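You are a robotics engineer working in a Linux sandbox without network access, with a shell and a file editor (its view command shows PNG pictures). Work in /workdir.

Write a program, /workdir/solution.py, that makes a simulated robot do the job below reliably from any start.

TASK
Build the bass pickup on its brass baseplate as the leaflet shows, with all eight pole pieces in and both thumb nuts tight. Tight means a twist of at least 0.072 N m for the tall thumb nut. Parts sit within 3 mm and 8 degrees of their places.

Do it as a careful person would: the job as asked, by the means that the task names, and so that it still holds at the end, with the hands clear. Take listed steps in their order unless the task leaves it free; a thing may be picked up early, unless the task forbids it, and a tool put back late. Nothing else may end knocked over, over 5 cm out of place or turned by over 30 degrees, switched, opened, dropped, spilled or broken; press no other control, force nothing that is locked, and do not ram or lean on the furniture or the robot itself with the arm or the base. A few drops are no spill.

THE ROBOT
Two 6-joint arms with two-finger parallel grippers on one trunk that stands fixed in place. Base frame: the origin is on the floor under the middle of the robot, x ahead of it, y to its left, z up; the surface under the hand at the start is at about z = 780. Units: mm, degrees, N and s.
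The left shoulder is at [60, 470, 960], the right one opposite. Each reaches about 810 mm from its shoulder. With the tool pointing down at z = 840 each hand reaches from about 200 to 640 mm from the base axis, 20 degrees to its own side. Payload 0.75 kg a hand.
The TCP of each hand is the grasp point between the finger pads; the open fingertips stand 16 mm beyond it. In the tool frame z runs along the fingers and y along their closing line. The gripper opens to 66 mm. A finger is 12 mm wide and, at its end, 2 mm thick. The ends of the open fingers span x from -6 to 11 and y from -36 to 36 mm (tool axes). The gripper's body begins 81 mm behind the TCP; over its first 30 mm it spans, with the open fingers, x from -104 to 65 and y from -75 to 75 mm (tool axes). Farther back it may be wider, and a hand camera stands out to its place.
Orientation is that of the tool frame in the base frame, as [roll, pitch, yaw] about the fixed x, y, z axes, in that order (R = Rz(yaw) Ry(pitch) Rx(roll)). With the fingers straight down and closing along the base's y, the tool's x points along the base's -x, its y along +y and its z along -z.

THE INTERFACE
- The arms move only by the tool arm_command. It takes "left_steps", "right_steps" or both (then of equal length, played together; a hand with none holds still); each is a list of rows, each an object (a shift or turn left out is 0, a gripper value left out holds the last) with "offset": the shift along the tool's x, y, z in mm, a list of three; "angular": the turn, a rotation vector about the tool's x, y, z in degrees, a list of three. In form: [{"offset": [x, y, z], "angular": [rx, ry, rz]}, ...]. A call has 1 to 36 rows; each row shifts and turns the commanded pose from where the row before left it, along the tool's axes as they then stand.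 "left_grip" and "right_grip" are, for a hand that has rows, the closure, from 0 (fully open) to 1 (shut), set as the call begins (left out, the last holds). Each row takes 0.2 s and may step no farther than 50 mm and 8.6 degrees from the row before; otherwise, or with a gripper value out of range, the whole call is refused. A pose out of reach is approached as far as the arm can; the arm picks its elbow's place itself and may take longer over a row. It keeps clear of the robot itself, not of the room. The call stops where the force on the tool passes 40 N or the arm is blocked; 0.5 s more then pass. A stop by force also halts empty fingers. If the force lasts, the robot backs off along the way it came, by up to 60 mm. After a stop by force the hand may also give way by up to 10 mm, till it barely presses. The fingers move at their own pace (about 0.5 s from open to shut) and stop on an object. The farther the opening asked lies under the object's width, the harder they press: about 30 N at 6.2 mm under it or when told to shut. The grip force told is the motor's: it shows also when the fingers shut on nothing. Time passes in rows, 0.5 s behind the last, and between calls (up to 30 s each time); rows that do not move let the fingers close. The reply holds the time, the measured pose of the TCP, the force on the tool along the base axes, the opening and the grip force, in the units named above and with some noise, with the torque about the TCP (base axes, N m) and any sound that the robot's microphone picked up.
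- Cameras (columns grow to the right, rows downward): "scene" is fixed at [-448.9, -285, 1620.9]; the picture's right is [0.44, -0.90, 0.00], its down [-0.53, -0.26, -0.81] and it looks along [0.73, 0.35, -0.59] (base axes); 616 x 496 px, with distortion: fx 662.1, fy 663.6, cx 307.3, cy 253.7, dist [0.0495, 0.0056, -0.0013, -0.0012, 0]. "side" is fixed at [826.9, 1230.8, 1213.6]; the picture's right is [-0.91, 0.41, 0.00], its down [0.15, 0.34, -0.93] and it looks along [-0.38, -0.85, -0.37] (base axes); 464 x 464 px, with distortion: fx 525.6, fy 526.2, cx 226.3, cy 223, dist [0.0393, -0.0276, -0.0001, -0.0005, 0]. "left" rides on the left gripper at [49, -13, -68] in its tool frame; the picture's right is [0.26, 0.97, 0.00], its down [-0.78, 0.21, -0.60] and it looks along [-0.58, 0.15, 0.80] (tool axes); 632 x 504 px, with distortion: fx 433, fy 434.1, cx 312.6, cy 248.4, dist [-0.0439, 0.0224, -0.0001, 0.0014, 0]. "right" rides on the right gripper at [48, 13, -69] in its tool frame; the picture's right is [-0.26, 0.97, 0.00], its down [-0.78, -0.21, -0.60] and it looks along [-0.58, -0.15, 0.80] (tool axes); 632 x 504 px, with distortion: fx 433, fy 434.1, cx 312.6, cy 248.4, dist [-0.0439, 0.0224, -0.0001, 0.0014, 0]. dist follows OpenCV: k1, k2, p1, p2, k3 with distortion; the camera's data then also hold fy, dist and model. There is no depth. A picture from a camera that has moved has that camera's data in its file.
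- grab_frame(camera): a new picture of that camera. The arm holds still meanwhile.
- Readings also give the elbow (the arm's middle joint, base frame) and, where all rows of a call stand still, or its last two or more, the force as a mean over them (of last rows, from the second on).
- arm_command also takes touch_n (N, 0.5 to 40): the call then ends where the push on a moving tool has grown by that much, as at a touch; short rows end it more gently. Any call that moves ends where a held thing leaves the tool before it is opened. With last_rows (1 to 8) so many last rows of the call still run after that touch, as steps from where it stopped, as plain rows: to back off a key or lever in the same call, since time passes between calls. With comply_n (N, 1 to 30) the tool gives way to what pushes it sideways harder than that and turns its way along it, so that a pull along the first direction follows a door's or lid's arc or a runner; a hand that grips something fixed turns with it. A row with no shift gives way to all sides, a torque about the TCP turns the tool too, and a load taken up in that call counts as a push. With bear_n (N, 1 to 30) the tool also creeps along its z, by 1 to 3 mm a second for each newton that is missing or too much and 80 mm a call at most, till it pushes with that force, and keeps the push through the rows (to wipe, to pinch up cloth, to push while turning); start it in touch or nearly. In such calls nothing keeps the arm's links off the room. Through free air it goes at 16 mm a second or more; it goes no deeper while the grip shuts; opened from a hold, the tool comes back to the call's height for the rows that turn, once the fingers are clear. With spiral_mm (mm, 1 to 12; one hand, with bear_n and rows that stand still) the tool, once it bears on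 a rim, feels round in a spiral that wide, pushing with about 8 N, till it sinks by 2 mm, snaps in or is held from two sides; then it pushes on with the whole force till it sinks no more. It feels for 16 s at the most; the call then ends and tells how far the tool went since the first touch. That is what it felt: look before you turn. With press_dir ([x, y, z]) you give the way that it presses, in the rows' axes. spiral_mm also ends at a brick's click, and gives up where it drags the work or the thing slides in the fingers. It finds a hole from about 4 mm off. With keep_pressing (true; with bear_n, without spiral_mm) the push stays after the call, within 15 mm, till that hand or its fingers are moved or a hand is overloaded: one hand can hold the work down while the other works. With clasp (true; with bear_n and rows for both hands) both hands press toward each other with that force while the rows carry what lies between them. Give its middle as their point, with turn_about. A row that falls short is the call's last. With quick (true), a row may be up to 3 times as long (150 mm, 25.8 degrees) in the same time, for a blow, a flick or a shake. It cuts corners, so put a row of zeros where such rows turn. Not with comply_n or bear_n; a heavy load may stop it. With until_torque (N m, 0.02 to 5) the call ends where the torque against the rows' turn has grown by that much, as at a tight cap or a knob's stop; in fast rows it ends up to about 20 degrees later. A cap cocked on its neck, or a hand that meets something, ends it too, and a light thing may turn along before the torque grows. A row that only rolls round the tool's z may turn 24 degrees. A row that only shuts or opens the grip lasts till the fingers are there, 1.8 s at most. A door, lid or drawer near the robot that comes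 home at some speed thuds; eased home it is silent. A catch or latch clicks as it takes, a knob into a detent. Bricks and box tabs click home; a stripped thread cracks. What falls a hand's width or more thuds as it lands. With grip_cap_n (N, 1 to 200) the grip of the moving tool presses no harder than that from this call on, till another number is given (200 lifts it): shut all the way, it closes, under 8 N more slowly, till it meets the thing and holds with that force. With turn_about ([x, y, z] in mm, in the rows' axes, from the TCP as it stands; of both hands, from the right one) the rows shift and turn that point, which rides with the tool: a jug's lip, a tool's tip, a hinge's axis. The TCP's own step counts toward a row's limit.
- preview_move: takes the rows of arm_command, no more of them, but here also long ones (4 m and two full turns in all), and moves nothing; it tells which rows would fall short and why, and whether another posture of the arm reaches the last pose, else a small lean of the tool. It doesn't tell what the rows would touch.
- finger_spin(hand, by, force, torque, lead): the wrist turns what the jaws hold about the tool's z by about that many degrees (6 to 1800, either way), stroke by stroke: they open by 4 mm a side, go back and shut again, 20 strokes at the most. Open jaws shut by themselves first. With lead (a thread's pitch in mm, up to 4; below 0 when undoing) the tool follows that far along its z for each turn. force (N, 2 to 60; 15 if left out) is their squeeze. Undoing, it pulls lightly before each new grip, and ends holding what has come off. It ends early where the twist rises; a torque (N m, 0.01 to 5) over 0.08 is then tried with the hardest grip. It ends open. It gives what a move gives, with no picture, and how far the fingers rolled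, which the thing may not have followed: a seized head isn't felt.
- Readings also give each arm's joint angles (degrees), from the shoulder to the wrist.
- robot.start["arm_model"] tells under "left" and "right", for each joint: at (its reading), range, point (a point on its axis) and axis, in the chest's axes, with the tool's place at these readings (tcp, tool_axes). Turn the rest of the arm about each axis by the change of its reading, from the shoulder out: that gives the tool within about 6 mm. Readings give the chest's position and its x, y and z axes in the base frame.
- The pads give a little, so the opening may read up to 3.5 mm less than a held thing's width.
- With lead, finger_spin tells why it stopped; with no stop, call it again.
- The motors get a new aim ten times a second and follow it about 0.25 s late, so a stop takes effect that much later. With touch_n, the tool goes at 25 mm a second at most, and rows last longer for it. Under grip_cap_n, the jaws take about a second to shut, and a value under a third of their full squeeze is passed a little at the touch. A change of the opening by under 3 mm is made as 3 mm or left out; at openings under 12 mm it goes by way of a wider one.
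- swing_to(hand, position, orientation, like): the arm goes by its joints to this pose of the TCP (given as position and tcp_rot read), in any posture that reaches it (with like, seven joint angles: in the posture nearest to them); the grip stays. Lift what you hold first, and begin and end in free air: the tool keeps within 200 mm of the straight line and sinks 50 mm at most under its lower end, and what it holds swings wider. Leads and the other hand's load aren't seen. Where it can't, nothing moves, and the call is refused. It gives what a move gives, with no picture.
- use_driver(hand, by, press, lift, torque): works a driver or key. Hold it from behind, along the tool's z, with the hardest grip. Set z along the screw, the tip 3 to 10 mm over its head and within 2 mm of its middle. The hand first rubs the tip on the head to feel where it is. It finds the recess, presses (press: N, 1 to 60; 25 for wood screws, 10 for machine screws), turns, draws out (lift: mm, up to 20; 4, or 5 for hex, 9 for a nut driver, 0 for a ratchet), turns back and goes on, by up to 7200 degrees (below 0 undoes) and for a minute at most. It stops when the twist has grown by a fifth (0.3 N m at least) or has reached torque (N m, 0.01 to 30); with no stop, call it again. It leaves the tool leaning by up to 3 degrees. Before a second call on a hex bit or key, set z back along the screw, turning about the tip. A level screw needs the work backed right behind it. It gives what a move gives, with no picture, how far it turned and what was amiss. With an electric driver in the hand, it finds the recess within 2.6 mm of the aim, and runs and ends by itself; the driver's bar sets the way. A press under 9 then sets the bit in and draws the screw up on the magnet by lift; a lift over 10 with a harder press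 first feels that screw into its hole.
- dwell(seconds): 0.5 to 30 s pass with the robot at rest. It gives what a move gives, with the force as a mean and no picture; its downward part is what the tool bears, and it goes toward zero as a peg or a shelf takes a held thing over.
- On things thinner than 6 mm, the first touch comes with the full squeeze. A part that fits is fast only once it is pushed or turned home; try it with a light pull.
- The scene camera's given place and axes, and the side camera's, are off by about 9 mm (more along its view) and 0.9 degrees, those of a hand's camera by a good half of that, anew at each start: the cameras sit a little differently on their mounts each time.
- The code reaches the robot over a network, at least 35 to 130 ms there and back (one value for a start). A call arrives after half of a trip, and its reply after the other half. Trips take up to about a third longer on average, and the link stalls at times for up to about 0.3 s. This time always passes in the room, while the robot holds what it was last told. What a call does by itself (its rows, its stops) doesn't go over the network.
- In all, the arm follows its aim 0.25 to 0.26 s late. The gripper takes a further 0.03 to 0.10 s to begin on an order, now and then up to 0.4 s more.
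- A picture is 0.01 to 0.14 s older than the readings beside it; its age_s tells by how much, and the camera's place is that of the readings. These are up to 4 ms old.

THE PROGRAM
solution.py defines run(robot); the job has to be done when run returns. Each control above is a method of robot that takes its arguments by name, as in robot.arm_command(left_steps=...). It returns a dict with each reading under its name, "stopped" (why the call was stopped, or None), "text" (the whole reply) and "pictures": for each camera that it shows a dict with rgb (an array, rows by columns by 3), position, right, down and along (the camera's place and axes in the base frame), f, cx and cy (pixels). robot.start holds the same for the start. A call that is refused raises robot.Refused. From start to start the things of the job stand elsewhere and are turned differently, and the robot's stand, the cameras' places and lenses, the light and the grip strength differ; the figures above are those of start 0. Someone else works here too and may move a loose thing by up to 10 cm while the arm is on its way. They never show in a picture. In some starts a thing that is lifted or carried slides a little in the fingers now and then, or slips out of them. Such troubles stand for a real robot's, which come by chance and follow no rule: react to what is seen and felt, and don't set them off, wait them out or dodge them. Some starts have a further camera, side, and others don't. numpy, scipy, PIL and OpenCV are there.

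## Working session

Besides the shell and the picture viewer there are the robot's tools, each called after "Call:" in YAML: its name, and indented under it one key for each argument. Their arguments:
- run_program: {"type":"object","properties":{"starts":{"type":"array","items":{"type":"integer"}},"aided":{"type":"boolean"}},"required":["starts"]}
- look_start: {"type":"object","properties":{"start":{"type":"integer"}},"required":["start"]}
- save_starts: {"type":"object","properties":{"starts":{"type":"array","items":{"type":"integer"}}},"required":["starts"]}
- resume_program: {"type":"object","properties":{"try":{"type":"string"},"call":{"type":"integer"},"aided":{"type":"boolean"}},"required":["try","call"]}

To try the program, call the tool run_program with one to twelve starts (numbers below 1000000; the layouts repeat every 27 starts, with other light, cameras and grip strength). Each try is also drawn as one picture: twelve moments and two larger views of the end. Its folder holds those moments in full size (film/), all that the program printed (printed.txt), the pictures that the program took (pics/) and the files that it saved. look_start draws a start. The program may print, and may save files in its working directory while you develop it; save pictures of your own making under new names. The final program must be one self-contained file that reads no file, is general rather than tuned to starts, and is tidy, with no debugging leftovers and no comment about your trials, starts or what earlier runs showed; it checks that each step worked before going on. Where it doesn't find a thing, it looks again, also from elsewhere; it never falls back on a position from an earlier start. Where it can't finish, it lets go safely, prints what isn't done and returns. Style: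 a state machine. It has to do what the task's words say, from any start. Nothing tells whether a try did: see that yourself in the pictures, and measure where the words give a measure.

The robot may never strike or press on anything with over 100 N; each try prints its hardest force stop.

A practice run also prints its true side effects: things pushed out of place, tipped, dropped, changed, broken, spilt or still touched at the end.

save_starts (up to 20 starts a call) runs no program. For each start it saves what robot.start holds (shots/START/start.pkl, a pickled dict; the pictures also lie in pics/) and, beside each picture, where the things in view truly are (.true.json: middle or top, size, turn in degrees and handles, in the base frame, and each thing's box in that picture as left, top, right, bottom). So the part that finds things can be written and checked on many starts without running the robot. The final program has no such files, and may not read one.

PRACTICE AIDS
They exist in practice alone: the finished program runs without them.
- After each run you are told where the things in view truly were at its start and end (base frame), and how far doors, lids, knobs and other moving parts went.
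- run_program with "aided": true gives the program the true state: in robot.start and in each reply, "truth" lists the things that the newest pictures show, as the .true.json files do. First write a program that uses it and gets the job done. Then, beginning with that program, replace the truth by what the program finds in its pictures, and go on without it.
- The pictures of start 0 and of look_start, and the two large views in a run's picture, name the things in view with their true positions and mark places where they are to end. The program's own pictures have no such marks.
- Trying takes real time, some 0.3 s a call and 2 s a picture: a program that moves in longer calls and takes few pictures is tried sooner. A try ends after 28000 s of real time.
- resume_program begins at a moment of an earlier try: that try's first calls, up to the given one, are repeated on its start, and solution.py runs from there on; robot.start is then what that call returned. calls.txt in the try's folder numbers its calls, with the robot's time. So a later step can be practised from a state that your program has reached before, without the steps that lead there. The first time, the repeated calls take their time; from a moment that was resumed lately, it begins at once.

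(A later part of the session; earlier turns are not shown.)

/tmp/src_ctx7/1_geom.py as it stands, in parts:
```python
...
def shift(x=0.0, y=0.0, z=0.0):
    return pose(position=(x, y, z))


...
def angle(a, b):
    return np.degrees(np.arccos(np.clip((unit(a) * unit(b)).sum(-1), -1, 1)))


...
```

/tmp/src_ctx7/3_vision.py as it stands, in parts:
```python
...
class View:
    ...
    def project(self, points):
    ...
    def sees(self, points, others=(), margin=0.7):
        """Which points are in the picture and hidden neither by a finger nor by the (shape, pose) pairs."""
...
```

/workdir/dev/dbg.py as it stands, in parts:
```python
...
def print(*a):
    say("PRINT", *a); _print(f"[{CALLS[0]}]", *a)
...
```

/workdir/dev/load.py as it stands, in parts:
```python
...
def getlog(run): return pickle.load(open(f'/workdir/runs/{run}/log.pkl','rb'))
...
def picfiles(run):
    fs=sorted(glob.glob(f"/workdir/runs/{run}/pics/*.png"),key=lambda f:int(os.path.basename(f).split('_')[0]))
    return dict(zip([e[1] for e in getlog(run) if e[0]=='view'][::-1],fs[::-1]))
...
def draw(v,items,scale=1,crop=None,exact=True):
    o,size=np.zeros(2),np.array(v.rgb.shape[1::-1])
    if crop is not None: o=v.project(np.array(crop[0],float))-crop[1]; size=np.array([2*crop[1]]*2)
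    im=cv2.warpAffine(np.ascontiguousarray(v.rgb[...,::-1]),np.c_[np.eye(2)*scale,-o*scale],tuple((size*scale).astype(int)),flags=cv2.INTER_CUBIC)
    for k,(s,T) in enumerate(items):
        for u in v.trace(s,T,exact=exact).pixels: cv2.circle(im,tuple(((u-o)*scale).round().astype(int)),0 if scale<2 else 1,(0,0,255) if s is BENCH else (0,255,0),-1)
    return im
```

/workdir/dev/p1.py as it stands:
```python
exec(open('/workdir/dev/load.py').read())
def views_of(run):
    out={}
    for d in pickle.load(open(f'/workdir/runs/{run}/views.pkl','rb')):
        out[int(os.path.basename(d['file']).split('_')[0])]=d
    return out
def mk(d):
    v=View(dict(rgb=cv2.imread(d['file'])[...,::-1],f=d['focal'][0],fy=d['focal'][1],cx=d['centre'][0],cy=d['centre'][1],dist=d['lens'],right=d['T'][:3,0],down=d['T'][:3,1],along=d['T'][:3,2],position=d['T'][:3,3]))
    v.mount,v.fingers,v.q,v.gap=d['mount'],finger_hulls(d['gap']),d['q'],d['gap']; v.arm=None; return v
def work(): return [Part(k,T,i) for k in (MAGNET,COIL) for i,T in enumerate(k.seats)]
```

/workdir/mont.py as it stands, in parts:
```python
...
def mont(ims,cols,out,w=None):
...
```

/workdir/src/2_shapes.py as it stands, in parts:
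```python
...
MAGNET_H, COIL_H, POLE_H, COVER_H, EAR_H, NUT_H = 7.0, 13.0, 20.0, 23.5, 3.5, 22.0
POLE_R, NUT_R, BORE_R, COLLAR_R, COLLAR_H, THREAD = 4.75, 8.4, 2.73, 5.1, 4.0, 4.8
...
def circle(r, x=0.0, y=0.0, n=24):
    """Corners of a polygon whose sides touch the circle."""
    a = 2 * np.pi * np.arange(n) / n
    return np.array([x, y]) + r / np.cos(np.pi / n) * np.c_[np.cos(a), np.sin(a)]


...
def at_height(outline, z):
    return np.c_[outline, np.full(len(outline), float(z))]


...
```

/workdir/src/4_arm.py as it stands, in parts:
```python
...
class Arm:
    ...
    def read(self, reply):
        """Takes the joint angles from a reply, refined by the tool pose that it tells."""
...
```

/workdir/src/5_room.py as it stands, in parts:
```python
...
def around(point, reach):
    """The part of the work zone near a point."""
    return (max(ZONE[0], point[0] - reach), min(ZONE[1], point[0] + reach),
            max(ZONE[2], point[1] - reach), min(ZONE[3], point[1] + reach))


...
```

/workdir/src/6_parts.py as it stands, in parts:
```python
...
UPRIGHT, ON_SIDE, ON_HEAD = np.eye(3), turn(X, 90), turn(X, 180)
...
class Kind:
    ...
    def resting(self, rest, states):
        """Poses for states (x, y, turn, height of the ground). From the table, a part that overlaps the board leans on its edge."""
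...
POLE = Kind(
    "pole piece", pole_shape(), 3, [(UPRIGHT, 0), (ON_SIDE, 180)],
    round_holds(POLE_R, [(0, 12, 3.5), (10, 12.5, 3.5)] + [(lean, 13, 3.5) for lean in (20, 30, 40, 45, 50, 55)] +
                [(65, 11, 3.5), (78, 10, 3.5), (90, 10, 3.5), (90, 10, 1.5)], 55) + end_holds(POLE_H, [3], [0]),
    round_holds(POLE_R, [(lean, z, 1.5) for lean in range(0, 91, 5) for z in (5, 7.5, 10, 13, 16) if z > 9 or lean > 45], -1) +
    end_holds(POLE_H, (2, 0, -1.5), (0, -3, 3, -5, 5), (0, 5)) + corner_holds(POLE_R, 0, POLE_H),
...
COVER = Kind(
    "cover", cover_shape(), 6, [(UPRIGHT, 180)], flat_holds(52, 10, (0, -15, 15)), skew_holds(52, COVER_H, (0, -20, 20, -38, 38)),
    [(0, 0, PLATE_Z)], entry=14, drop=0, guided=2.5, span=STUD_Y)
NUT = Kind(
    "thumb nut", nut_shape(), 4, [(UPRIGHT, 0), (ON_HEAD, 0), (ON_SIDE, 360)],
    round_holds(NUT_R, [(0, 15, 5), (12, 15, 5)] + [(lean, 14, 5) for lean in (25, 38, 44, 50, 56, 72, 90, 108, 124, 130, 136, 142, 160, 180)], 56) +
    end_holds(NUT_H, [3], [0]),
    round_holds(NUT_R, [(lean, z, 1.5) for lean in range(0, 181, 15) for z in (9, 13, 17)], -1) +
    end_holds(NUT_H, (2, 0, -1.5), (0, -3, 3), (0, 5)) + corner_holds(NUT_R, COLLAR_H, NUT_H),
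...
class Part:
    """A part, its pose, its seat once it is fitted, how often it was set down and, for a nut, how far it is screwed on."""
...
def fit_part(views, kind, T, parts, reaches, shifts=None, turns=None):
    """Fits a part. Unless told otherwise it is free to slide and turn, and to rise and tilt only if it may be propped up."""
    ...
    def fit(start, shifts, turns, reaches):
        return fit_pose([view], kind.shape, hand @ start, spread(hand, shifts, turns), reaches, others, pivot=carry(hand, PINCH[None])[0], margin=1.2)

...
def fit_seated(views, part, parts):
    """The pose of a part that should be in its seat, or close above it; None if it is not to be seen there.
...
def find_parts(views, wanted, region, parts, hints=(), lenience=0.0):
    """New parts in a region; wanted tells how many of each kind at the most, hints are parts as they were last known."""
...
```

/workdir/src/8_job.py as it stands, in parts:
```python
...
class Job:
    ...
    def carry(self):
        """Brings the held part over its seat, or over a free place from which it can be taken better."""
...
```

View /workdir/v/d1012.png

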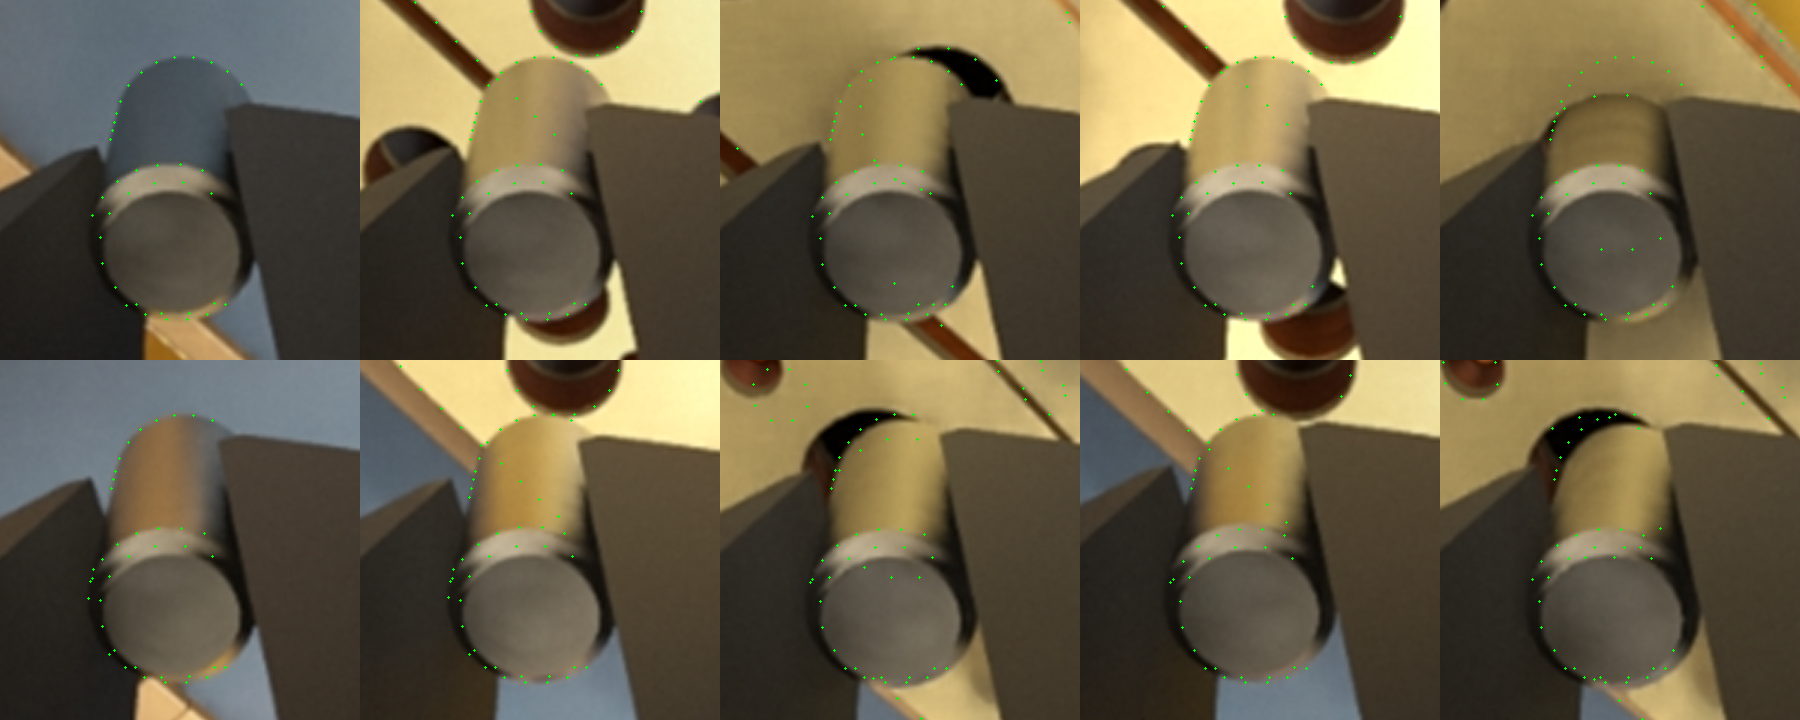

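```bash
cd /workdir && export OMP_NUM_THREADS=1; cat /tmp/r2.txt; grep -h "seated pole" runs/02[123]_*/log.txt | awk '{print $12,$13,$14,$15}' | head -0; cat > dev/p7.py <<'E'
exec(open('/workdir/dev/p1.py').read())
def tours(V):
    ks=list(V)[12:]; out=[]; cur=[]
    for k in ks:
        if V[k]['gap']>=64: cur.append(k)
        else:
            if len(cur)>1: out.append(cur)
            cur=[]
    if len(cur)>1: out.append(cur)
    return out
def full(cover):
    P=work()+[Part(POLE,T,i) for i,T in enumerate(POLE.seats)]
    if cover: P+=[Part(COVER,COVER.seats[0],0)]+[Part(NUT,shift(z=-THREAD)@T,i) for i,T in enumerate(NUT.seats)]
    return P
def tops(views,T):
    top, rim = (carry(T, at_height(ring, z)) for ring, z in ((np.vstack([circle(1.2), circle(2.4)]), POLE_H), (circle(7.5), COIL_H)))
    view = min((view for view in views if view.sees(np.vstack([top, rim])).all()), key=lambda v: angle(v.eye - top[0], Z), default=None)
    if view is None: return 'none'
    top, rim = (view.image[tuple(view.project(points).round().astype(int).T[::-1])].min(1) for points in (top, rim))
    low, middle, high = np.percentile(top, [12, 50, 88])
    return 'b%.1f e%.2f'%(middle/np.median(rim),(high-low)/middle)
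R=[]
def note(*a):
    if a[0]=='seated': R.append(a[2])
if __name__=='__main__':
  for f in sorted(glob.glob('runs/*/views.pkl')):
    run=f.split('/')[1]; V=views_of(run); T=tours(V); print(run,T)
    if run.endswith('1008'): continue
    views=[mk(V[k]) for k in T[-1]]; P=full(True); s=''
    for p in P[4:12]:
        r=fit_seated(views,p,[o for o in P if o is not p]); b=R[-1]
        s+=' %s%.2f/%d %s z%.1f|'%('X' if r is None else '',b.share,b.seen,tops(views,b.T),b.T[2,3]-802)
    print('  ',s,flush=True)
E
python dev/p7.py
```

```text
024_start1003 101 low share 2
024_start1004 97 low share 2
024_start1000 [[73, 76], [114, 116], [767, 769, 772, 774]]
    0.74/176 b2.1 e0.23 z0.7| 0.73/176 b2.5 e0.05 z0.6| 0.77/132 b2.3 e0.01 z0.5| 0.76/132 b2.8 e0.04 z0.5| 0.73/176 b2.1 e0.06 z0.6| 0.76/167 b2.4 e0.06 z0.6| 0.77/132 b2.4 e0.05 z0.4| 0.72/172 b2.9 e0.07 z0.4|
024_start1001 [[42, 45, 47, 51, 53, 56, 58, 60, 63, 65, 67, 71, 73], [116, 119], [158, 161], [512, 515], [778, 780, 783, 785]]
    0.77/176 b2.1 e0.04 z0.6| 0.77/163 b1.6 e0.01 z0.6| 0.70/132 b1.8 e0.01 z0.6| 0.68/161 b2.0 e0.01 z0.7| 0.70/135 b2.0 e0.01 z0.6| 0.76/132 b1.9 e0.01 z0.5| 0.70/132 b1.9 e0.01 z0.6| 0.72/176 b2.2 e0.01 z0.6|
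024_start1002 [[77, 79], [116, 119], [533, 535, 537, 539, 541, 545, 548], [1097, 1099, 1102]]
    0.77/132 b2.2 e0.03 z0.4| 0.73/132 b2.4 e0.02 z0.4| 0.80/132 b2.6 e0.03 z0.4| 0.76/132 b2.6 e0.02 z0.6| 0.75/132 b1.3 e0.00 z0.4| 0.82/132 b2.6 e0.01 z0.4| 0.77/132 b1.6 e0.01 z0.4| 0.77/132 b1.8 e0.01 z0.5|
024_start1003 [[70, 72], [108, 111], [161, 163, 165, 167, 170], [753, 755, 757, 760]]
    0.73/176 b1.9 e0.01 z0.6| 0.71/176 b1.7 e0.01 z0.5| 0.71/176 b1.6 e0.01 z0.5| 0.71/156 b1.6 e0.01 z0.2| 0.73/176 b2.2 e0.03 z0.6| 0.76/176 b2.1 e0.01 z0.5| 0.74/132 b2.0 e0.01 z-0.5| 0.72/132 b1.9 e0.01 z-0.4|
024_start1004 [[78, 80], [125, 128], [811, 813, 816, 818]]
    0.80/176 b1.9 e0.01 z0.6| 0.74/176 b1.7 e0.01 z0.6| 0.69/176 b1.7 e0.01 z0.6| 0.79/167 b1.9 e0.05 z0.6| 0.75/161 b1.5 e0.01 z0.5| 0.77/176 b2.4 e0.08 z0.5| 0.71/146 b2.5 e0.13 z0.6| 0.72/88 b2.4 e0.02 z-0.2|
027_start1010 [[81, 84], [123, 126], [678, 680, 682, 685, 687], [835, 837, 841]]
    0.70/132 b2.5 e0.17 z0.3| 0.62/100 b2.6 e0.01 z0.4| 0.67/88 b2.3 e0.07 z0.3| 0.72/132 b1.8 e0.06 z0.0| 0.74/132 b2.1 e0.05 z0.1| 0.66/132 b2.0 e0.01 z-0.1| 0.67/132 b2.2 e0.04 z0.1| 0.72/132 b1.9 e0.02 z-0.0|
027_start1011 [[88, 92], [141, 144], [753, 755, 758, 760], [811, 813, 815, 818]]
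    0.67/132 b2.0 e0.03 z-0.0| 0.68/132 b2.1 e0.05 z-0.1| 0.72/132 b2.2 e0.06 z-0.0| 0.73/132 b2.3 e0.05 z0.1| 0.65/132 b1.9 e0.02 z0.1| 0.70/132 b1.9 e0.04 z0.1| 0.70/132 b1.8 e0.07 z0.1| 0.69/176 b2.0 e0.07 z0.2|
027_start1012 [[85, 88], [124, 126], [390, 392, 394, 397, 399, 402, 404], [878, 880, 884, 886]]
    0.72/176 b2.0 e0.02 z0.5| 0.74/176 b2.0 e0.02 z0.5| 0.74/176 b2.0 e0.03 z0.6| 0.75/176 b2.2 e0.02 z0.6| X0.49/175 b0.1 e6.99 z-0.3| 0.74/176 b2.2 e0.01 z0.5| 0.74/176 b2.3 e0.01 z0.6| 0.75/176 b1.8 e0.01 z0.6|
027_start1035 [[154, 157], [203, 205], [211, 213, 215, 217, 219], [343, 345], [568, 571], [982, 985, 987]]
    0.74/95 b2.3 e0.02 z0.5| 0.67/132 b2.3 e0.02 z0.8| 0.77/112 b2.1 e0.05 z0.8| 0.80/88 b1.9 e0.06 z0.4| 0.65/88 b2.4 e0.04 z0.2| 0.74/132 b2.2 e0.04 z0.6| 0.87/132 b2.1 e0.05 z0.7| 0.83/132 b2.1 e0.04 z0.8|
```

```bash
cd /workdir && export OMP_NUM_THREADS=1; cat /tmp/r2.txt; grep -h "seated pole" runs/02[123]_*/log.txt | sed 's/.*\] \([0-9.]*\)\/\([0-9]*\) first.*/\1 \2/' | sort -n | awk '{printf "%s/%s ",$1,$2}'; echo; grep -n "seated pole\|PRINT" runs/018_start3/log.txt | cut -c1-170 | head -30; cat > dev/p8.py <<'E'
exec(open('/workdir/dev/p7.py').read().split("if __name__")[0])
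def lying(views,T,parts):
    st=np.array([[T[0,3]+d*np.cos(np.radians(a)),T[1,3]+d*np.sin(np.radians(a)),a,T[2,3]+COIL_H] for a in range(0,180,30) for d in (-5,0,5)])
    return max((fit_part(views,POLE,L,parts,(5,3,2),[3,3,0.5],[2,2,6]) for L in POLE.resting(ON_SIDE,st)),key=lambda f:f.merit)
def test(name,views,seats,ims=None):
    for s in seats:
        p=Part(POLE,POLE.seats[s],s); r=fit_seated(views,p,work()); b=R[-1]; t=time.time(); l=lying(views,p.T,work())
        print(name,s,'X' if r is None else 'ok','%.2f/%d m%.0f'%(b.share,b.seen,b.merit),tops(views,b.T),b.T[:3,3]-p.T[:3,3],'lying %.2f/%d m%.0f  %.1fs'%(l.share,l.seen,l.merit,time.time()-t),flush=True)
if __name__=='__main__':
    V=views_of('027_start1012')
    for ks in ([387],[390,392],[390,392,394],[394,397,399,402,404],[397,399,402,404]): test(str(ks),[mk(V[k]) for k in ks],[4,5,0,1])
E
python dev/p8.py
```

```text
024_start1003 101 low share 2
024_start1004 97 low share 2
024_start1005 113 low share 3
024_start1006 92 low share 3
0.36/96 0.38/48 0.41/96 0.45/56 0.46/222 0.48/132 0.48/192 0.50/46 0.50/48 0.50/48 0.52/48 0.52/54 0.53/34 0.53/34 0.54/39 0.54/48 0.55/132 0.55/96 0.56/48 0.58/132 0.58/132 0.58/132 0.58/142 0.58/48 0.59/27 0.59/27 0.59/96 0.59/96 0.60/120 0.60/132 0.60/48 0.60/48 0.60/48 0.60/88 0.61/102 0.61/132 0.61/132 0.61/144 0.62/121 0.62/121 0.62/152 0.62/176 0.62/48 0.62/48 0.62/48 0.62/48 0.63/145 0.63/164 0.64/132 0.64/150 0.64/176 0.65/132 0.65/133 0.65/144 0.65/150 0.65/159 0.65/176 0.65/176 0.65/176 0.65/176 0.65/48 0.65/48 0.66/132 0.66/132 0.66/132 0.66/150 0.66/156 0.66/176 0.66/176 0.66/176 0.66/176 0.66/176 0.66/178 0.66/89 0.67/132 0.67/132 0.67/132 0.67/132 0.67/154 0.67/48 0.67/48 0.67/48 0.68/109 0.68/132 0.68/151 0.68/176 0.68/176 0.68/176 0.68/176 0.68/176 0.68/176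 0.68/176 0.68/31 0.68/88 0.69/109 0.69/144 0.69/150 0.69/154 0.69/158 0.69/159 0.69/176 0.69/176 0.69/176 0.69/176 0.69/176 0.69/48 0.69/48 0.69/49 0.70/132 0.70/132 0.70/132 0.70/132 0.70/132 0.70/141 0.70/144 0.70/150 0.70/150 0.70/157 0.70/176 0.70/176 0.70/176 0.70/176 0.70/176 0.70/44 0.70/88 0.71/132 0.71/150 0.71/150 0.71/150 0.71/166 0.71/176 0.71/176 0.71/176 0.71/176 0.71/48 0.71/48 0.72/132 0.72/132 0.72/132 0.72/140 0.72/155 0.72/176 0.72/176 0.72/176 0.72/176 0.72/176 0.72/176 0.72/176 0.72/88 0.72/88 0.73/105 0.73/132 0.73/132 0.73/172 0.73/176 0.73/176 0.73/176 0.73/176 0.73/48 0.73/48 0.73/48 0.73/48 0.73/48 0.73/48 0.73/48 0.73/48 0.73/48 0.73/88 0.73/88 0.73/93 0.74/122 0.74/176 0.74/176 0.74/176 0.74/176 0.74/176 0.74/176 0.74/194 0.74/88 0.75/132 0.75/132 0.75/132 0.75/132 0.75/132 0.75/132 0.75/176 0.75/48 0.75/48 0.75/48 0.75/48 0.75/48 0.75/48 0.75/88 0.76/122 0.76/132 0.76/132 0.76/132 0.76/132 0.76/176 0.76/176 0.76/176 0.76/50 0.77/132 0.77/132 0.77/139 0.77/152 0.77/176 0.77/176 0.77/44 0.77/48 0.77/48 0.77/48 0.77/48 0.77/48 0.77/48 0.77/48 0.77/48 0.77/48 0.77/48 0.77/48 0.77/48 0.77/48 0.77/48 0.77/48 0.77/48 0.78/132 0.78/132 0.78/176 0.78/176 0.78/176 0.78/50 0.78/96 0.79/132 0.79/132 0.79/132 0.79/150 0.79/42 0.79/48 0.79/48 0.79/48 0.79/48 0.79/48 0.79/48 0.79/48 0.79/48 0.79/48 0.79/48 0.79/48 0.79/48 0.79/48 0.79/48 0.79/48 0.79/48 0.79/48 0.80/132 0.80/44 0.80/50 0.81/48 0.81/48 0.81/48 0.81/48 0.81/48 0.81/48 0.81/48 0.81/48 0.81/48 0.81/48 0.81/48 0.81/48 0.81/48 0.81/48 0.81/48 0.81/48 0.81/48 0.81/48 0.81/48 0.81/48 0.81/48 0.81/48 0.81/48 0.82/109 0.82/44 0.82/45 0.82/50 0.82/50 0.82/50 0.83/42 0.83/48 0.83/48 0.83/48 0.83/48 0.83/48 0.83/48 0.83/48 0.83/48 0.83/48 0.83/48 0.83/48 0.83/48 0.83/48 0.83/48 0.83/48 0.83/48 0.83/48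 0.83/48 0.83/48 0.83/48 0.83/48 0.83/48 0.83/48 0.84/44 0.85/48 0.85/48 0.85/48 0.85/48 0.85/48 0.85/48 0.85/48 0.85/48 0.88/48 0.88/48 0.88/48 0.90/48 0.90/48 0.90/48 0.90/48 0.92/48 0.94/48 0.96/48 
269:[234] 367s seated pole piece 3 [ 0.2  -0.11  0.08  0.15  0.15 -0.  ] 0.77/48 first 0.77 truth (array([ -1.,  28., 812.]), 48.0, 0)
305:[266] 410s seated pole piece 0 [-0.97 -0.05 -0.04  0.1  -0.2   0.  ] 0.83/48 first 0.83 truth (array([ -2., -29., 812.]), 100.0, 0)
345:[306] 463s seated pole piece 5 [-0.55 -0.04  0.01  0.1   0.26  0.  ] 0.88/48 first 0.88 truth (array([ 22., -10., 812.]), 12.0, 0)
378:[333] 501s seated pole piece 6 [-0.92  0.19  0.08  0.05 -0.16 -0.  ] 0.56/48 first 0.56 truth (array([ 22.,  10., 812.]), 114.0, 0)
410:[358] 535s seated pole piece 4 [ 1.1  -0.37  0.06  0.35  0.2  -0.  ] 0.81/48 first 0.81 truth (array([ 22., -28., 812.]), 166.0, 0)
446:[391] 573s seated pole piece 2 [ 0.74  0.35  0.14 -0.1  -0.08 -0.  ] 0.77/48 first 0.77 truth (array([ -1.,   9., 812.]), -17.0, 0)
482:[422] 617s seated pole piece 1 [ 0.79  0.29  0.03 -0.21  0.11  0.  ] 0.60/48 first 0.60 truth (array([  4., -15., 819.]), -131.0, 101)
557:[494] 712s seated pole piece 7 [ 0.89 -0.23  0.48  0.16  0.2  -0.  ] 0.59/44 first 0.59 truth (array([ 23.,  29., 812.]), -153.0, 0)
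597:[536] 775s PRINT setback in insert: something is in the way of the right hand
642:[570] 812s PRINT setback in insert: something is in the way of the right hand
688:[605] 851s PRINT setback in insert: something is in the way of the right hand
734:[640] 888s PRINT setback in insert: something is in the way of the right hand
1038:[933] 1363s PRINT setback in run_down: the hand has strayed from the thumb nut
1062:[957] 1401s PRINT setback in run_down: the hand has strayed from the thumb nut
1077:[974] 1421s PRINT setback in run_down: the hand has strayed from the thumb nut
1092:[989] 1440s PRINT setback in run_down: the hand has strayed from the thumb nut
1118:[1015] 1483s PRINT setback in run_down: the hand has strayed from the thumb nut
1137:[1038] 1511s PRINT setback in run_down: the hand has strayed from the thumb nut
1152:[1053] 1531s PRINT setback in run_down: the hand has strayed from the thumb nut
1173:[1078] 1564s PRINT setback in run_down: the hand has strayed from the thumb nut
1190:[1099] 1588s PRINT setback in run_down: the hand has strayed from the thumb nut
1207:[1120] 1611s PRINT setback in run_down: the hand has strayed from the thumb nut
1222:[1137] 1632s PRINT setback in run_down: the hand has strayed from the thumb nut
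1237:[1154] 1651s PRINT setback in run_down: the hand has strayed from the thumb nut
1262:[1183] 1694s PRINT setback in run_down: the hand has strayed from the thumb nut
1266:[1184] 1700s PRINT Not done: a thumb nut not tight
[387] 4 X 0.44/48 m-3 b0.9 e0.33 [-0.24  0.24 -0.01] lying 0.41/61 m-6  0.2s
[387] 5 X 0.90/21 m8 none [-0.12 -0.07 -0.06] lying 0.58/26 m2  0.2s
[387] 0 X 0.81/48 m15 none [-0.31 -0.13 -0.11] lying 0.49/41 m-0  0.2s
[387] 1 X 0.41/41 m-4 none [-0.28 -0.22 12.75] lying 0.26/23 m-6  0.2s
[390, 392] 4 X 0.40/96 m-10 b1.4 e0.44 [-0.08 -0.28  0.29] lying 0.44/152 m-9  0.4s
[390, 392] 5 ok 0.65/100 m15 b1.1 e0.06 [-0.66 -0.35  0.55] lying 0.35/149 m-22  0.4s
[390, 392] 0 ok 0.68/96 m17 b1.8 e0.01 [-0.59 -0.2   0.47] lying 0.31/157 m-30  0.4s
[390, 392] 1 X 0.34/96 m-15 b0.2 e1.79 [-0.59  0.78 -0.04] lying 0.27/157 m-36  0.4s
[390, 392, 394] 4 X 0.38/144 m-17 b1.2 e0.65 [-0.73 -0.03 -0.22] lying 0.36/237 m-32  0.6s
[390, 392, 394] 5 ok 0.61/147 m16 b1.5 e0.09 [-0.23 -0.19  0.43] lying 0.32/226 m-40  0.6s
[390, 392, 394] 0 ok 0.73/150 m35 b1.4 e0.03 [-0.72 -0.06  0.57] lying 0.32/237 m-42  0.6s
[390, 392, 394] 1 X 0.32/144 m-26 b0.2 e1.74 [-0.71  0.81 -0.18] lying 0.35/222 m-33  0.6s
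[394, 397, 399, 402, 404] 4 ok 0.45/192 m-9 b1.2 e0.15 [-0.81  0.25 -0.34] lying 0.39/292 m-32  0.9s
[394, 397, 399, 402, 404] 5 ok 0.70/192 m38 b1.1 e0.08 [-0.9  -0.24 -0.05] lying 0.36/286 m-40  0.9s
[394, 397, 399, 402, 404] 0 ok 0.70/192 m39 b1.1 e0.21 [-0.73 -0.11 -0.  ] lying 0.36/298 m-43  0.9s
[394, 397, 399, 402, 404] 1 X 0.64/182 m25 b0.1 e3.09 [-0.32 -0.09 -4.62] lying 0.28/308 m-67  0.9s
[397, 399, 402, 404] 4 ok 0.48/144 m-3 b1.2 e0.17 [-0.85  0.19 -0.31] lying 0.46/222 m-9  0.7s
[397, 399, 402, 404] 5 ok 0.71/144 m30 b1.1 e0.06 [-0.67 -0.21  0.14] lying 0.43/233 m-16  0.7s
[397, 399, 402, 404] 0 ok 0.69/144 m28 b1.1 e0.21 [-0.76  0.01 -0.14] lying 0.33/231 m-40  0.7s
[397, 399, 402, 404] 1 X 0.69/141 m26 b0.1 e3.09 [-0.31 -0.05 -4.74] lying 0.26/232 m-55  0.7s
```

```bash
cd /workdir && export OMP_NUM_THREADS=1; cat > dev/p9.py <<'E'
exec(open('/workdir/dev/p7.py').read().split("if __name__")[0])
V=views_of('027_start1012')
def note(*a):
    if a[0]=='candidate' and abs(a[2][0])<30 and abs(a[2][1])<50: print('    ',*a[1:])
views=[mk(V[k]) for k in (397,399,402,404)]
loose=[Part(POLE,shift(x-380,y+20,792)) for x,y in ((263,-43),(260,64),(329,44),(270,-15))]
base=work()+loose
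for name,known in (('lying',(0,2,5)),('seat 0 unknown',(2,5)),):
    P=base+[Part(POLE,POLE.seats[s],s) for s in known]; t=time.time()
    found=find_parts(views,{POLE:4-len(known)},around(np.array([11.5,-28.5]),50),P)
    print(name,[(p.centre,p.T[:3,2],p.fit.share,p.fit.seen) for p in found],time.time()-t)
    if name=='lying': mont([draw(v,[(POLE.shape,p.T) for p in found],5,((11.5,-28.5,818),45)) for v in views],4,'v/f.png')
E
python dev/p9.py
```

```text
     pole piece [  9.33 -33.76 819.72] [0.22 0.98 0.  ] 222 0.5585585585585585 0.3947671269543154 331.30391433601847
     pole piece [  9.98 -33.88 819.7 ] [-0.09 -1.    0.  ] 223 0.515695067264574 0.39912777124184234 327.30373334426037
lying [(array([ 64.83, -69.09, 796.71]), array([ 0.92, -0.4 , -0.  ]), 0.6172248803827751, 209)] 1.3166077136993408
     pole piece [  9.33 -33.76 819.72] [0.22 0.98 0.  ] 222 0.5585585585585585 0.3947671269543154 331.30391433601847
     pole piece [  9.98 -33.88 819.7 ] [-0.09 -1.    0.  ] 223 0.515695067264574 0.39912777124184234 327.30373334426037
seat 0 unknown [(array([ 64.83, -69.09, 796.71]), array([ 0.92, -0.4 , -0.  ]), 0.6172248803827751, 209)] 1.585143804550171
```

View /workdir/v/f.png

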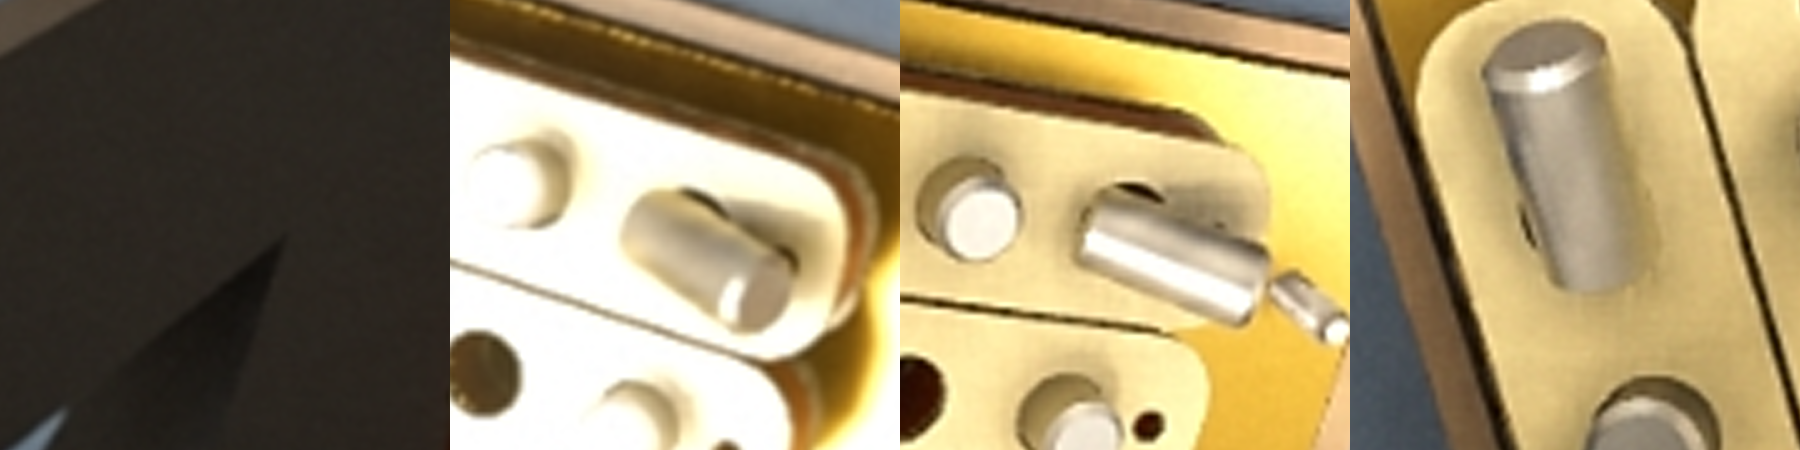

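```bash
cd /workdir && export OMP_NUM_THREADS=1; cat /tmp/r2.txt | tail -3; cat > dev/mkset.py <<'E'
# labelled pole checks from logs and replays -> dev/poleset.pkl : (name, [view dicts], seat, T, cover, label)
exec(open('/workdir/dev/p7.py').read().split("if __name__")[0])
S=[]
for run in sorted(glob.glob('/workdir/runs/01[689]_*')+glob.glob('/workdir/runs/02[123]_*')):
    run=os.path.basename(run)
    try: L=getlog(run)
    except Exception: continue
    txt=open(f'/workdir/runs/{run}/log.txt').read().splitlines()
    VW={e[1]:dict(e[2],file=picfiles(run)[e[1]]) for e in L if e[0]=='view'}
    views=[]; state=''; used=False; cover=False
    for l in txt:
        if not l.startswith('['): continue
        w=l.split(); call=int(w[0][1:-1])
        if w[2]=='==': state=w[3]; views=[]
        if w[2]=='seated' and w[3]=='cover': cover=True
        if w[2]=='view':
            if used: views=[]
            used=False; views.append(VW[call])
        if w[2]=='seated' and w[3]=='pole':
            used=True; seat=int(w[5]); tr=l.split('truth')[1]
            import re; n=[float(x) for x in re.findall(r'-?\d+\.?\d*',tr)]
            label=len(n)>4 and abs(n[2]-812)<1.5 and (n[4]<5 or n[4]>175) and np.hypot(*(POLE.seats[seat][:2,3]-n[:2]))<14
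            S.append((f'{run}:{call}:{state}',list(views),seat,cover and state in('review','audit'),bool(label),n))
for f in sorted(glob.glob('runs/*/views.pkl')):
    run=f.split('/')[1]; V=views_of(run); T=tours(V)
    if run.endswith('1008'): continue
    for s in range(8): S.append((run+':review',[V[k] for k in T[-1]],s,True,not(run.endswith('1012') and s==4),[]))
V=views_of('027_start1012')
for ks in ([387],[390,392],[390,392,394],[392,394],[394,402,404],[394,397,399,402,404],[397,399,402,404],[399,402],[392],[394],[402],[404]):
    for s in range(8): S.append((f'1012:{ks}',[V[k] for k in ks],s,False,s in(0,2,5),['lying'] if s==4 else []))
pickle.dump(S,open('dev/poleset.pkl','wb'))
print(len(S),sum(s[4] for s in S),[ (s[0],s[2],s[5]) for s in S if not s[4] and not s[0].startswith('1012')])
E
python dev/mkset.py
```

```text
024_start1007 92 low share 2
024_start1008 132 low share 1
024_start1009 107 low share 2
695 491 [('016_start19:331:inspect', 0, [-2.0, -39.0, 812.0, 44.0, 0.0]), ('016_start19:393:inspect', 2, [-2.0, -1.0, 812.0, -176.0, 0.0]), ('016_start19:423:inspect', 5, [22.0, -19.0, 812.0, 100.0, 0.0]), ('016_start19:457:inspect', 3, [-1.0, 18.0, 812.0, -127.0, 0.0]), ('016_start19:510:inspect', 7, [21.0, 18.0, 812.0, 105.0, 180.0]), ('016_start19:618:inspect', 4, [22.0, -19.0, 812.0, 102.0, 0.0]), ('018_start3:422:inspect', 1, [4.0, -15.0, 819.0, -131.0, 101.0]), ('018_start6:368:inspect', 4, [26.0, -28.0, 812.0, -141.0, 0.0]), ('018_start6:407:inspect', 5, [26.0, -9.0, 812.0, 101.0, 0.0]), ('018_start6:435:inspect', 1, [3.0, -9.0, 812.0, 49.0, 0.0]), ('018_start6:467:inspect', 2, [4.0, 10.0, 812.0, -171.0, 0.0]), ('018_start6:495:inspect', 7, [28.0, 29.0, 812.0, 112.0, 0.0]), ('018_start6:523:inspect', 3, [5.0, 29.0, 812.0, 42.0, 0.0]), ('018_start6:558:inspect',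 0, [4.0, -28.0, 812.0, 47.0, 0.0]), ('018_start6:916:review', 1, [3.0, -10.0, 812.0, 46.0, 0.0]), ('018_start6:916:review', 3, [3.0, 28.0, 812.0, 43.0, 0.0]), ('018_start6:916:review', 2, [3.0, 9.0, 812.0, -169.0, 0.0]), ('018_start6:916:review', 0, [4.0, -29.0, 812.0, 45.0, 0.0]), ('019_start10:187:inspect', 2, [24.0, 20.0, 812.0, 155.0, 0.0]), ('019_start10:215:inspect', 6, [24.0, 20.0, 812.0, 155.0, 0.0]), ('019_start10:241:inspect', 3, [24.0, 20.0, 812.0, 151.0, 0.0]), ('019_start10:277:inspect', 7, [24.0, 19.0, 812.0, 151.0, 0.0]), ('019_start10:313:inspect', 4, [48.0, -18.0, 812.0, 137.0, 0.0]), ('019_start10:350:inspect', 0, [25.0, -18.0, 812.0, 165.0, 0.0]), ('019_start10:378:inspect', 1, [24.0, -1.0, 812.0, 17.0, 0.0]), ('019_start10:436:inspect', 5, [24.0, -19.0, 812.0, 165.0, 0.0]), ('019_start18:215:inspect', 7, [16.0, 12.0, 812.0, 135.0, 0.0]), ('019_start18:248:inspect', 0, [-7.0, -43.0, 812.0, -57.0, 0.0]), ('019_start18:276:inspect', 2, [-7.0, -7.0, 812.0, 5.0, 0.0]), ('019_start18:305:inspect', 3, [-7.0, 12.0, 812.0, 4.0, 0.0]), ('019_start18:336:inspect', 5, [16.0, -25.0, 812.0, -123.0, 0.0]), ('019_start18:781:review', 3, [-7.0, 13.0, 812.0, 4.0, 0.0]), ('019_start18:781:review', 7, [16.0, 13.0, 812.0, 135.0, 0.0]), ('019_start7:337:inspect', 0, [-6.0, -43.0, 812.0, 156.0, 0.0]), ('019_start7:341:inspect', 0, [-6.0, -43.0, 812.0, 156.0, 0.0]), ('019_start7:389:inspect', 5, [16.0, -25.0, 812.0, -73.0, 0.0]), ('019_start7:393:inspect', 5, [16.0, -25.0, 812.0, -73.0, 0.0]), ('019_start7:476:inspect', 6, [16.0, -4.0, 812.0, 18.0, 0.0]), ('019_start7:480:inspect', 6, [16.0, -4.0, 812.0, 18.0, 0.0]), ('019_start7:521:inspect', 1, [-6.0, -25.0, 812.0, 154.0, 0.0]), ('019_start7:549:inspect', 7, [17.0, 13.0, 812.0, 25.0, 0.0]), ('019_start7:582:inspect', 2, [-6.0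, -6.0, 812.0, 109.0, 0.0]), ('019_start7:610:inspect', 3, [-6.0, 13.0, 812.0, 121.0, 0.0]), ('019_start9:260:inspect', 0, [9.0, -30.0, 812.0, 161.0, 0.0]), ('019_start9:300:inspect', 1, [10.0, -10.0, 812.0, -82.0, 0.0]), ('019_start9:362:inspect', 6, [32.0, 9.0, 812.0, 144.0, 0.0]), ('019_start9:390:inspect', 3, [10.0, 27.0, 812.0, 28.0, 0.0]), ('019_start9:422:inspect', 2, [10.0, 9.0, 812.0, -69.0, 0.0]), ('019_start9:546:audit', 1, [9.0, -10.0, 812.0, -81.0, 0.0]), ('019_start9:546:audit', 3, [9.0, 28.0, 812.0, 25.0, 0.0]), ('019_start9:546:audit', 2, [9.0, 9.0, 812.0, -75.0, 0.0]), ('019_start9:546:audit', 0, [10.0, -29.0, 812.0, 164.0, 0.0]), ('019_start9:1026:review', 1, [9.0, -9.0, 812.0, -75.0, 0.0]), ('019_start9:1026:review', 3, [9.0, 29.0, 812.0, 21.0, 0.0]), ('019_start9:1026:review', 2, [9.0, 10.0, 812.0, -75.0, 0.0]), ('019_start9:1026:review', 0, [9.0, -28.0, 812.0, 164.0, 0.0]), ('021_start10:216:inspect', 3, [23.0, 38.0, 812.0, 150.0, 0.0]), ('021_start10:244:inspect', 6, [23.0, 38.0, 812.0, 150.0, 0.0]), ('021_start10:272:inspect', 7, [23.0, 38.0, 812.0, 150.0, 0.0]), ('021_start10:303:inspect', 4, [48.0, -18.0, 812.0, -140.0, 0.0]), ('021_start10:331:inspect', 0, [25.0, -18.0, 812.0, 137.0, 0.0]), ('021_start10:363:inspect', 2, [25.0, 19.0, 812.0, 177.0, 0.0]), ('021_start10:394:inspect', 1, [24.0, -1.0, 812.0, 13.0, 0.0]), ('021_start10:454:inspect', 5, [24.0, -1.0, 812.0, 13.0, 0.0]), ('021_start10:1048:review', 0, [23.0, -18.0, 812.0, 134.0, 0.0]), ('021_start10:1048:review', 7, [24.0, 19.0, 812.0, 172.0, 0.0]), ('021_start10:1048:review', 3, [24.0, 19.0, 812.0, 172.0, 0.0]), ('021_start10:1048:review', 4, [23.0, -18.0, 812.0, 134.0, 0.0]), ('021_start10:1048:review', 6, [24.0, 1.0, 812.0, 14.0, 0.0]), ('021_start10:1048:review', 2, [24.0, 1.0, 812.0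, 14.0, 0.0]), ('021_start10:1048:review', 5, [23.0, -18.0, 812.0, 134.0, 0.0]), ('021_start10:1048:review', 1, [23.0, -18.0, 812.0, 134.0, 0.0]), ('021_start22:292:inspect', 7, [-4.0, 18.0, 812.0, -159.0, 0.0]), ('021_start22:404:inspect', 0, [-26.0, -38.0, 812.0, -166.0, 0.0]), ('021_start22:445:inspect', 1, [-26.0, -1.0, 812.0, 155.0, 0.0]), ('021_start22:475:inspect', 4, [-2.0, -38.0, 812.0, 28.0, 0.0]), ('021_start22:511:inspect', 6, [-4.0, 18.0, 812.0, -161.0, 0.0]), ('021_start22:544:inspect', 5, [-3.0, -1.0, 812.0, 83.0, 0.0]), ('021_start22:969:review', 6, [-4.0, 18.0, 812.0, -165.0, 0.0]), ('021_start22:969:review', 7, [-4.0, 18.0, 812.0, -165.0, 0.0]), ('021_start22:969:review', 5, [-5.0, -2.0, 812.0, 76.0, 0.0]), ('021_start22:969:review', 4, [-5.0, -21.0, 812.0, 171.0, 0.0]), ('021_start7:218:inspect', 1, [-6.0, -25.0, 812.0, 158.0, 0.0]), ('021_start7:247:inspect', 6, [16.0, -7.0, 812.0, -42.0, 0.0]), ('021_start7:302:inspect', 4, [17.0, -44.0, 812.0, 58.0, 0.0]), ('021_start7:330:inspect', 7, [17.0, 13.0, 812.0, 155.0, 0.0]), ('021_start7:359:inspect', 2, [-6.0, -7.0, 812.0, 14.0, 0.0]), ('021_start7:399:inspect', 3, [-7.0, 12.0, 812.0, 106.0, 0.0]), ('021_start7:750:review', 3, [-6.0, 14.0, 812.0, 104.0, 0.0]), ('021_start7:750:review', 7, [17.0, 14.0, 812.0, 155.0, 0.0]), ('022_start58:199:inspect', 1, [-27.0, -10.0, 812.0, -23.0, 0.0]), ('022_start58:227:inspect', 0, [-28.0, -28.0, 812.0, 19.0, 0.0]), ('022_start58:254:inspect', 5, [-3.0, -10.0, 812.0, -58.0, 0.0]), ('022_start58:282:inspect', 3, [-27.0, 28.0, 812.0, -86.0, 0.0]), ('022_start58:311:inspect', 6, [-4.0, 8.0, 812.0, -82.0, 0.0]), ('022_start58:373:inspect', 7, [-3.0, 28.0, 812.0, -100.0, 0.0]), ('022_start58:401:inspect', 4, [-3.0, -30.0, 812.0, 180.0, 0.0]), ('022_start58:711:review', 4,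 [-3.0, -28.0, 812.0, -177.0, 0.0]), ('022_start58:711:review', 6, [-4.0, 10.0, 812.0, -77.0, 0.0]), ('022_start58:711:review', 7, [-4.0, 29.0, 812.0, -101.0, 0.0]), ('022_start58:711:review', 5, [-3.0, -9.0, 812.0, -55.0, 0.0]), ('022_start75:411:inspect', 6, [9.0, 1.0, 820.0, -150.0, 63.0]), ('022_start75:416:inspect', 6, [9.0, 1.0, 820.0, -150.0, 63.0]), ('022_start75:427:search', 6, [9.0, 1.0, 820.0, -150.0, 63.0]), ('022_start75:511:inspect', 6, [7.0, 23.0, 812.0, 163.0, 0.0]), ('022_start75:516:inspect', 6, [7.0, 23.0, 812.0, 163.0, 0.0]), ('022_start75:528:search', 6, [7.0, 23.0, 812.0, 163.0, 0.0]), ('022_start75:571:audit', 6, [7.0, 23.0, 812.0, 163.0, 0.0]), ('023_start101:265:inspect', 5, [25.0, -20.0, 812.0, 28.0, 0.0]), ('023_start101:297:inspect', 1, [3.0, -18.0, 812.0, 86.0, 0.0]), ('023_start101:357:inspect', 3, [2.0, 19.0, 812.0, -26.0, 0.0]), ('023_start101:508:inspect', 0, [3.0, -19.0, 812.0, 86.0, 0.0]), ('023_start101:577:inspect', 2, [3.0, 18.0, 812.0, -26.0, 0.0]), ('023_start101:964:review', 1, [3.0, 0.0, 812.0, 65.0, 180.0]), ('023_start101:964:review', 0, [3.0, -19.0, 812.0, 85.0, 0.0]), ('023_start101:964:review', 3, [3.0, 19.0, 812.0, -26.0, 0.0]), ('023_start101:964:review', 2, [3.0, 19.0, 812.0, -26.0, 0.0]), ('023_start102:211:inspect', 3, [-28.0, 43.0, 812.0, -64.0, 0.0]), ('023_start102:245:inspect', 2, [-28.0, 25.0, 812.0, 4.0, 0.0]), ('023_start102:277:inspect', 6, [-4.0, 24.0, 812.0, 31.0, 0.0]), ('023_start102:307:inspect', 7, [-4.0, 25.0, 812.0, 31.0, 0.0]), ('023_start102:339:inspect', 0, [-27.0, -13.0, 812.0, 101.0, 0.0]), ('023_start102:366:inspect', 4, [-5.0, -13.0, 812.0, 30.0, 0.0]), ('023_start102:430:inspect', 5, [-5.0, -12.0, 812.0, 30.0, 0.0]), ('023_start102:759:review', 5, [-6.0, -14.0, 812.0, 30.0, 0.0]), ('023_start102:759:review',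 7, [-5.0, 24.0, 812.0, 31.0, 0.0]), ('023_start102:759:review', 0, [-6.0, -14.0, 812.0, 30.0, 0.0]), ('023_start102:759:review', 6, [-6.0, 5.0, 812.0, -128.0, 0.0]), ('023_start102:759:review', 4, [-6.0, -14.0, 812.0, 30.0, 0.0]), ('023_start86:182:inspect', 4, [22.0, -19.0, 812.0, 0.0, 0.0]), ('023_start86:246:inspect', 0, [-1.0, -19.0, 812.0, 100.0, 0.0]), ('023_start86:299:inspect', 7, [22.0, 39.0, 812.0, -118.0, 0.0]), ('023_start86:710:review', 4, [21.0, -18.0, 812.0, 3.0, 0.0]), ('023_start93:232:inspect', 5, [-4.0, -19.0, 812.0, 46.0, 0.0]), ('023_start93:260:inspect', 2, [-27.0, 0.0, 812.0, 72.0, 0.0]), ('023_start93:289:inspect', 4, [-4.0, -38.0, 812.0, -109.0, 0.0]), ('023_start93:350:inspect', 3, [-27.0, 19.0, 812.0, 0.0, 0.0]), ('023_start93:379:inspect', 6, [-3.0, -1.0, 812.0, 29.0, 0.0]), ('023_start93:408:inspect', 7, [-3.0, 17.0, 812.0, 105.0, 0.0]), ('023_start93:827:review', 4, [-4.0, -20.0, 812.0, 45.0, 0.0]), ('023_start93:827:review', 5, [-4.0, -1.0, 812.0, 28.0, 0.0]), ('023_start93:827:review', 6, [-4.0, 18.0, 812.0, 104.0, 0.0]), ('023_start93:827:review', 7, [-4.0, 18.0, 812.0, 104.0, 0.0]), ('027_start1012:review', 4, [])]
```

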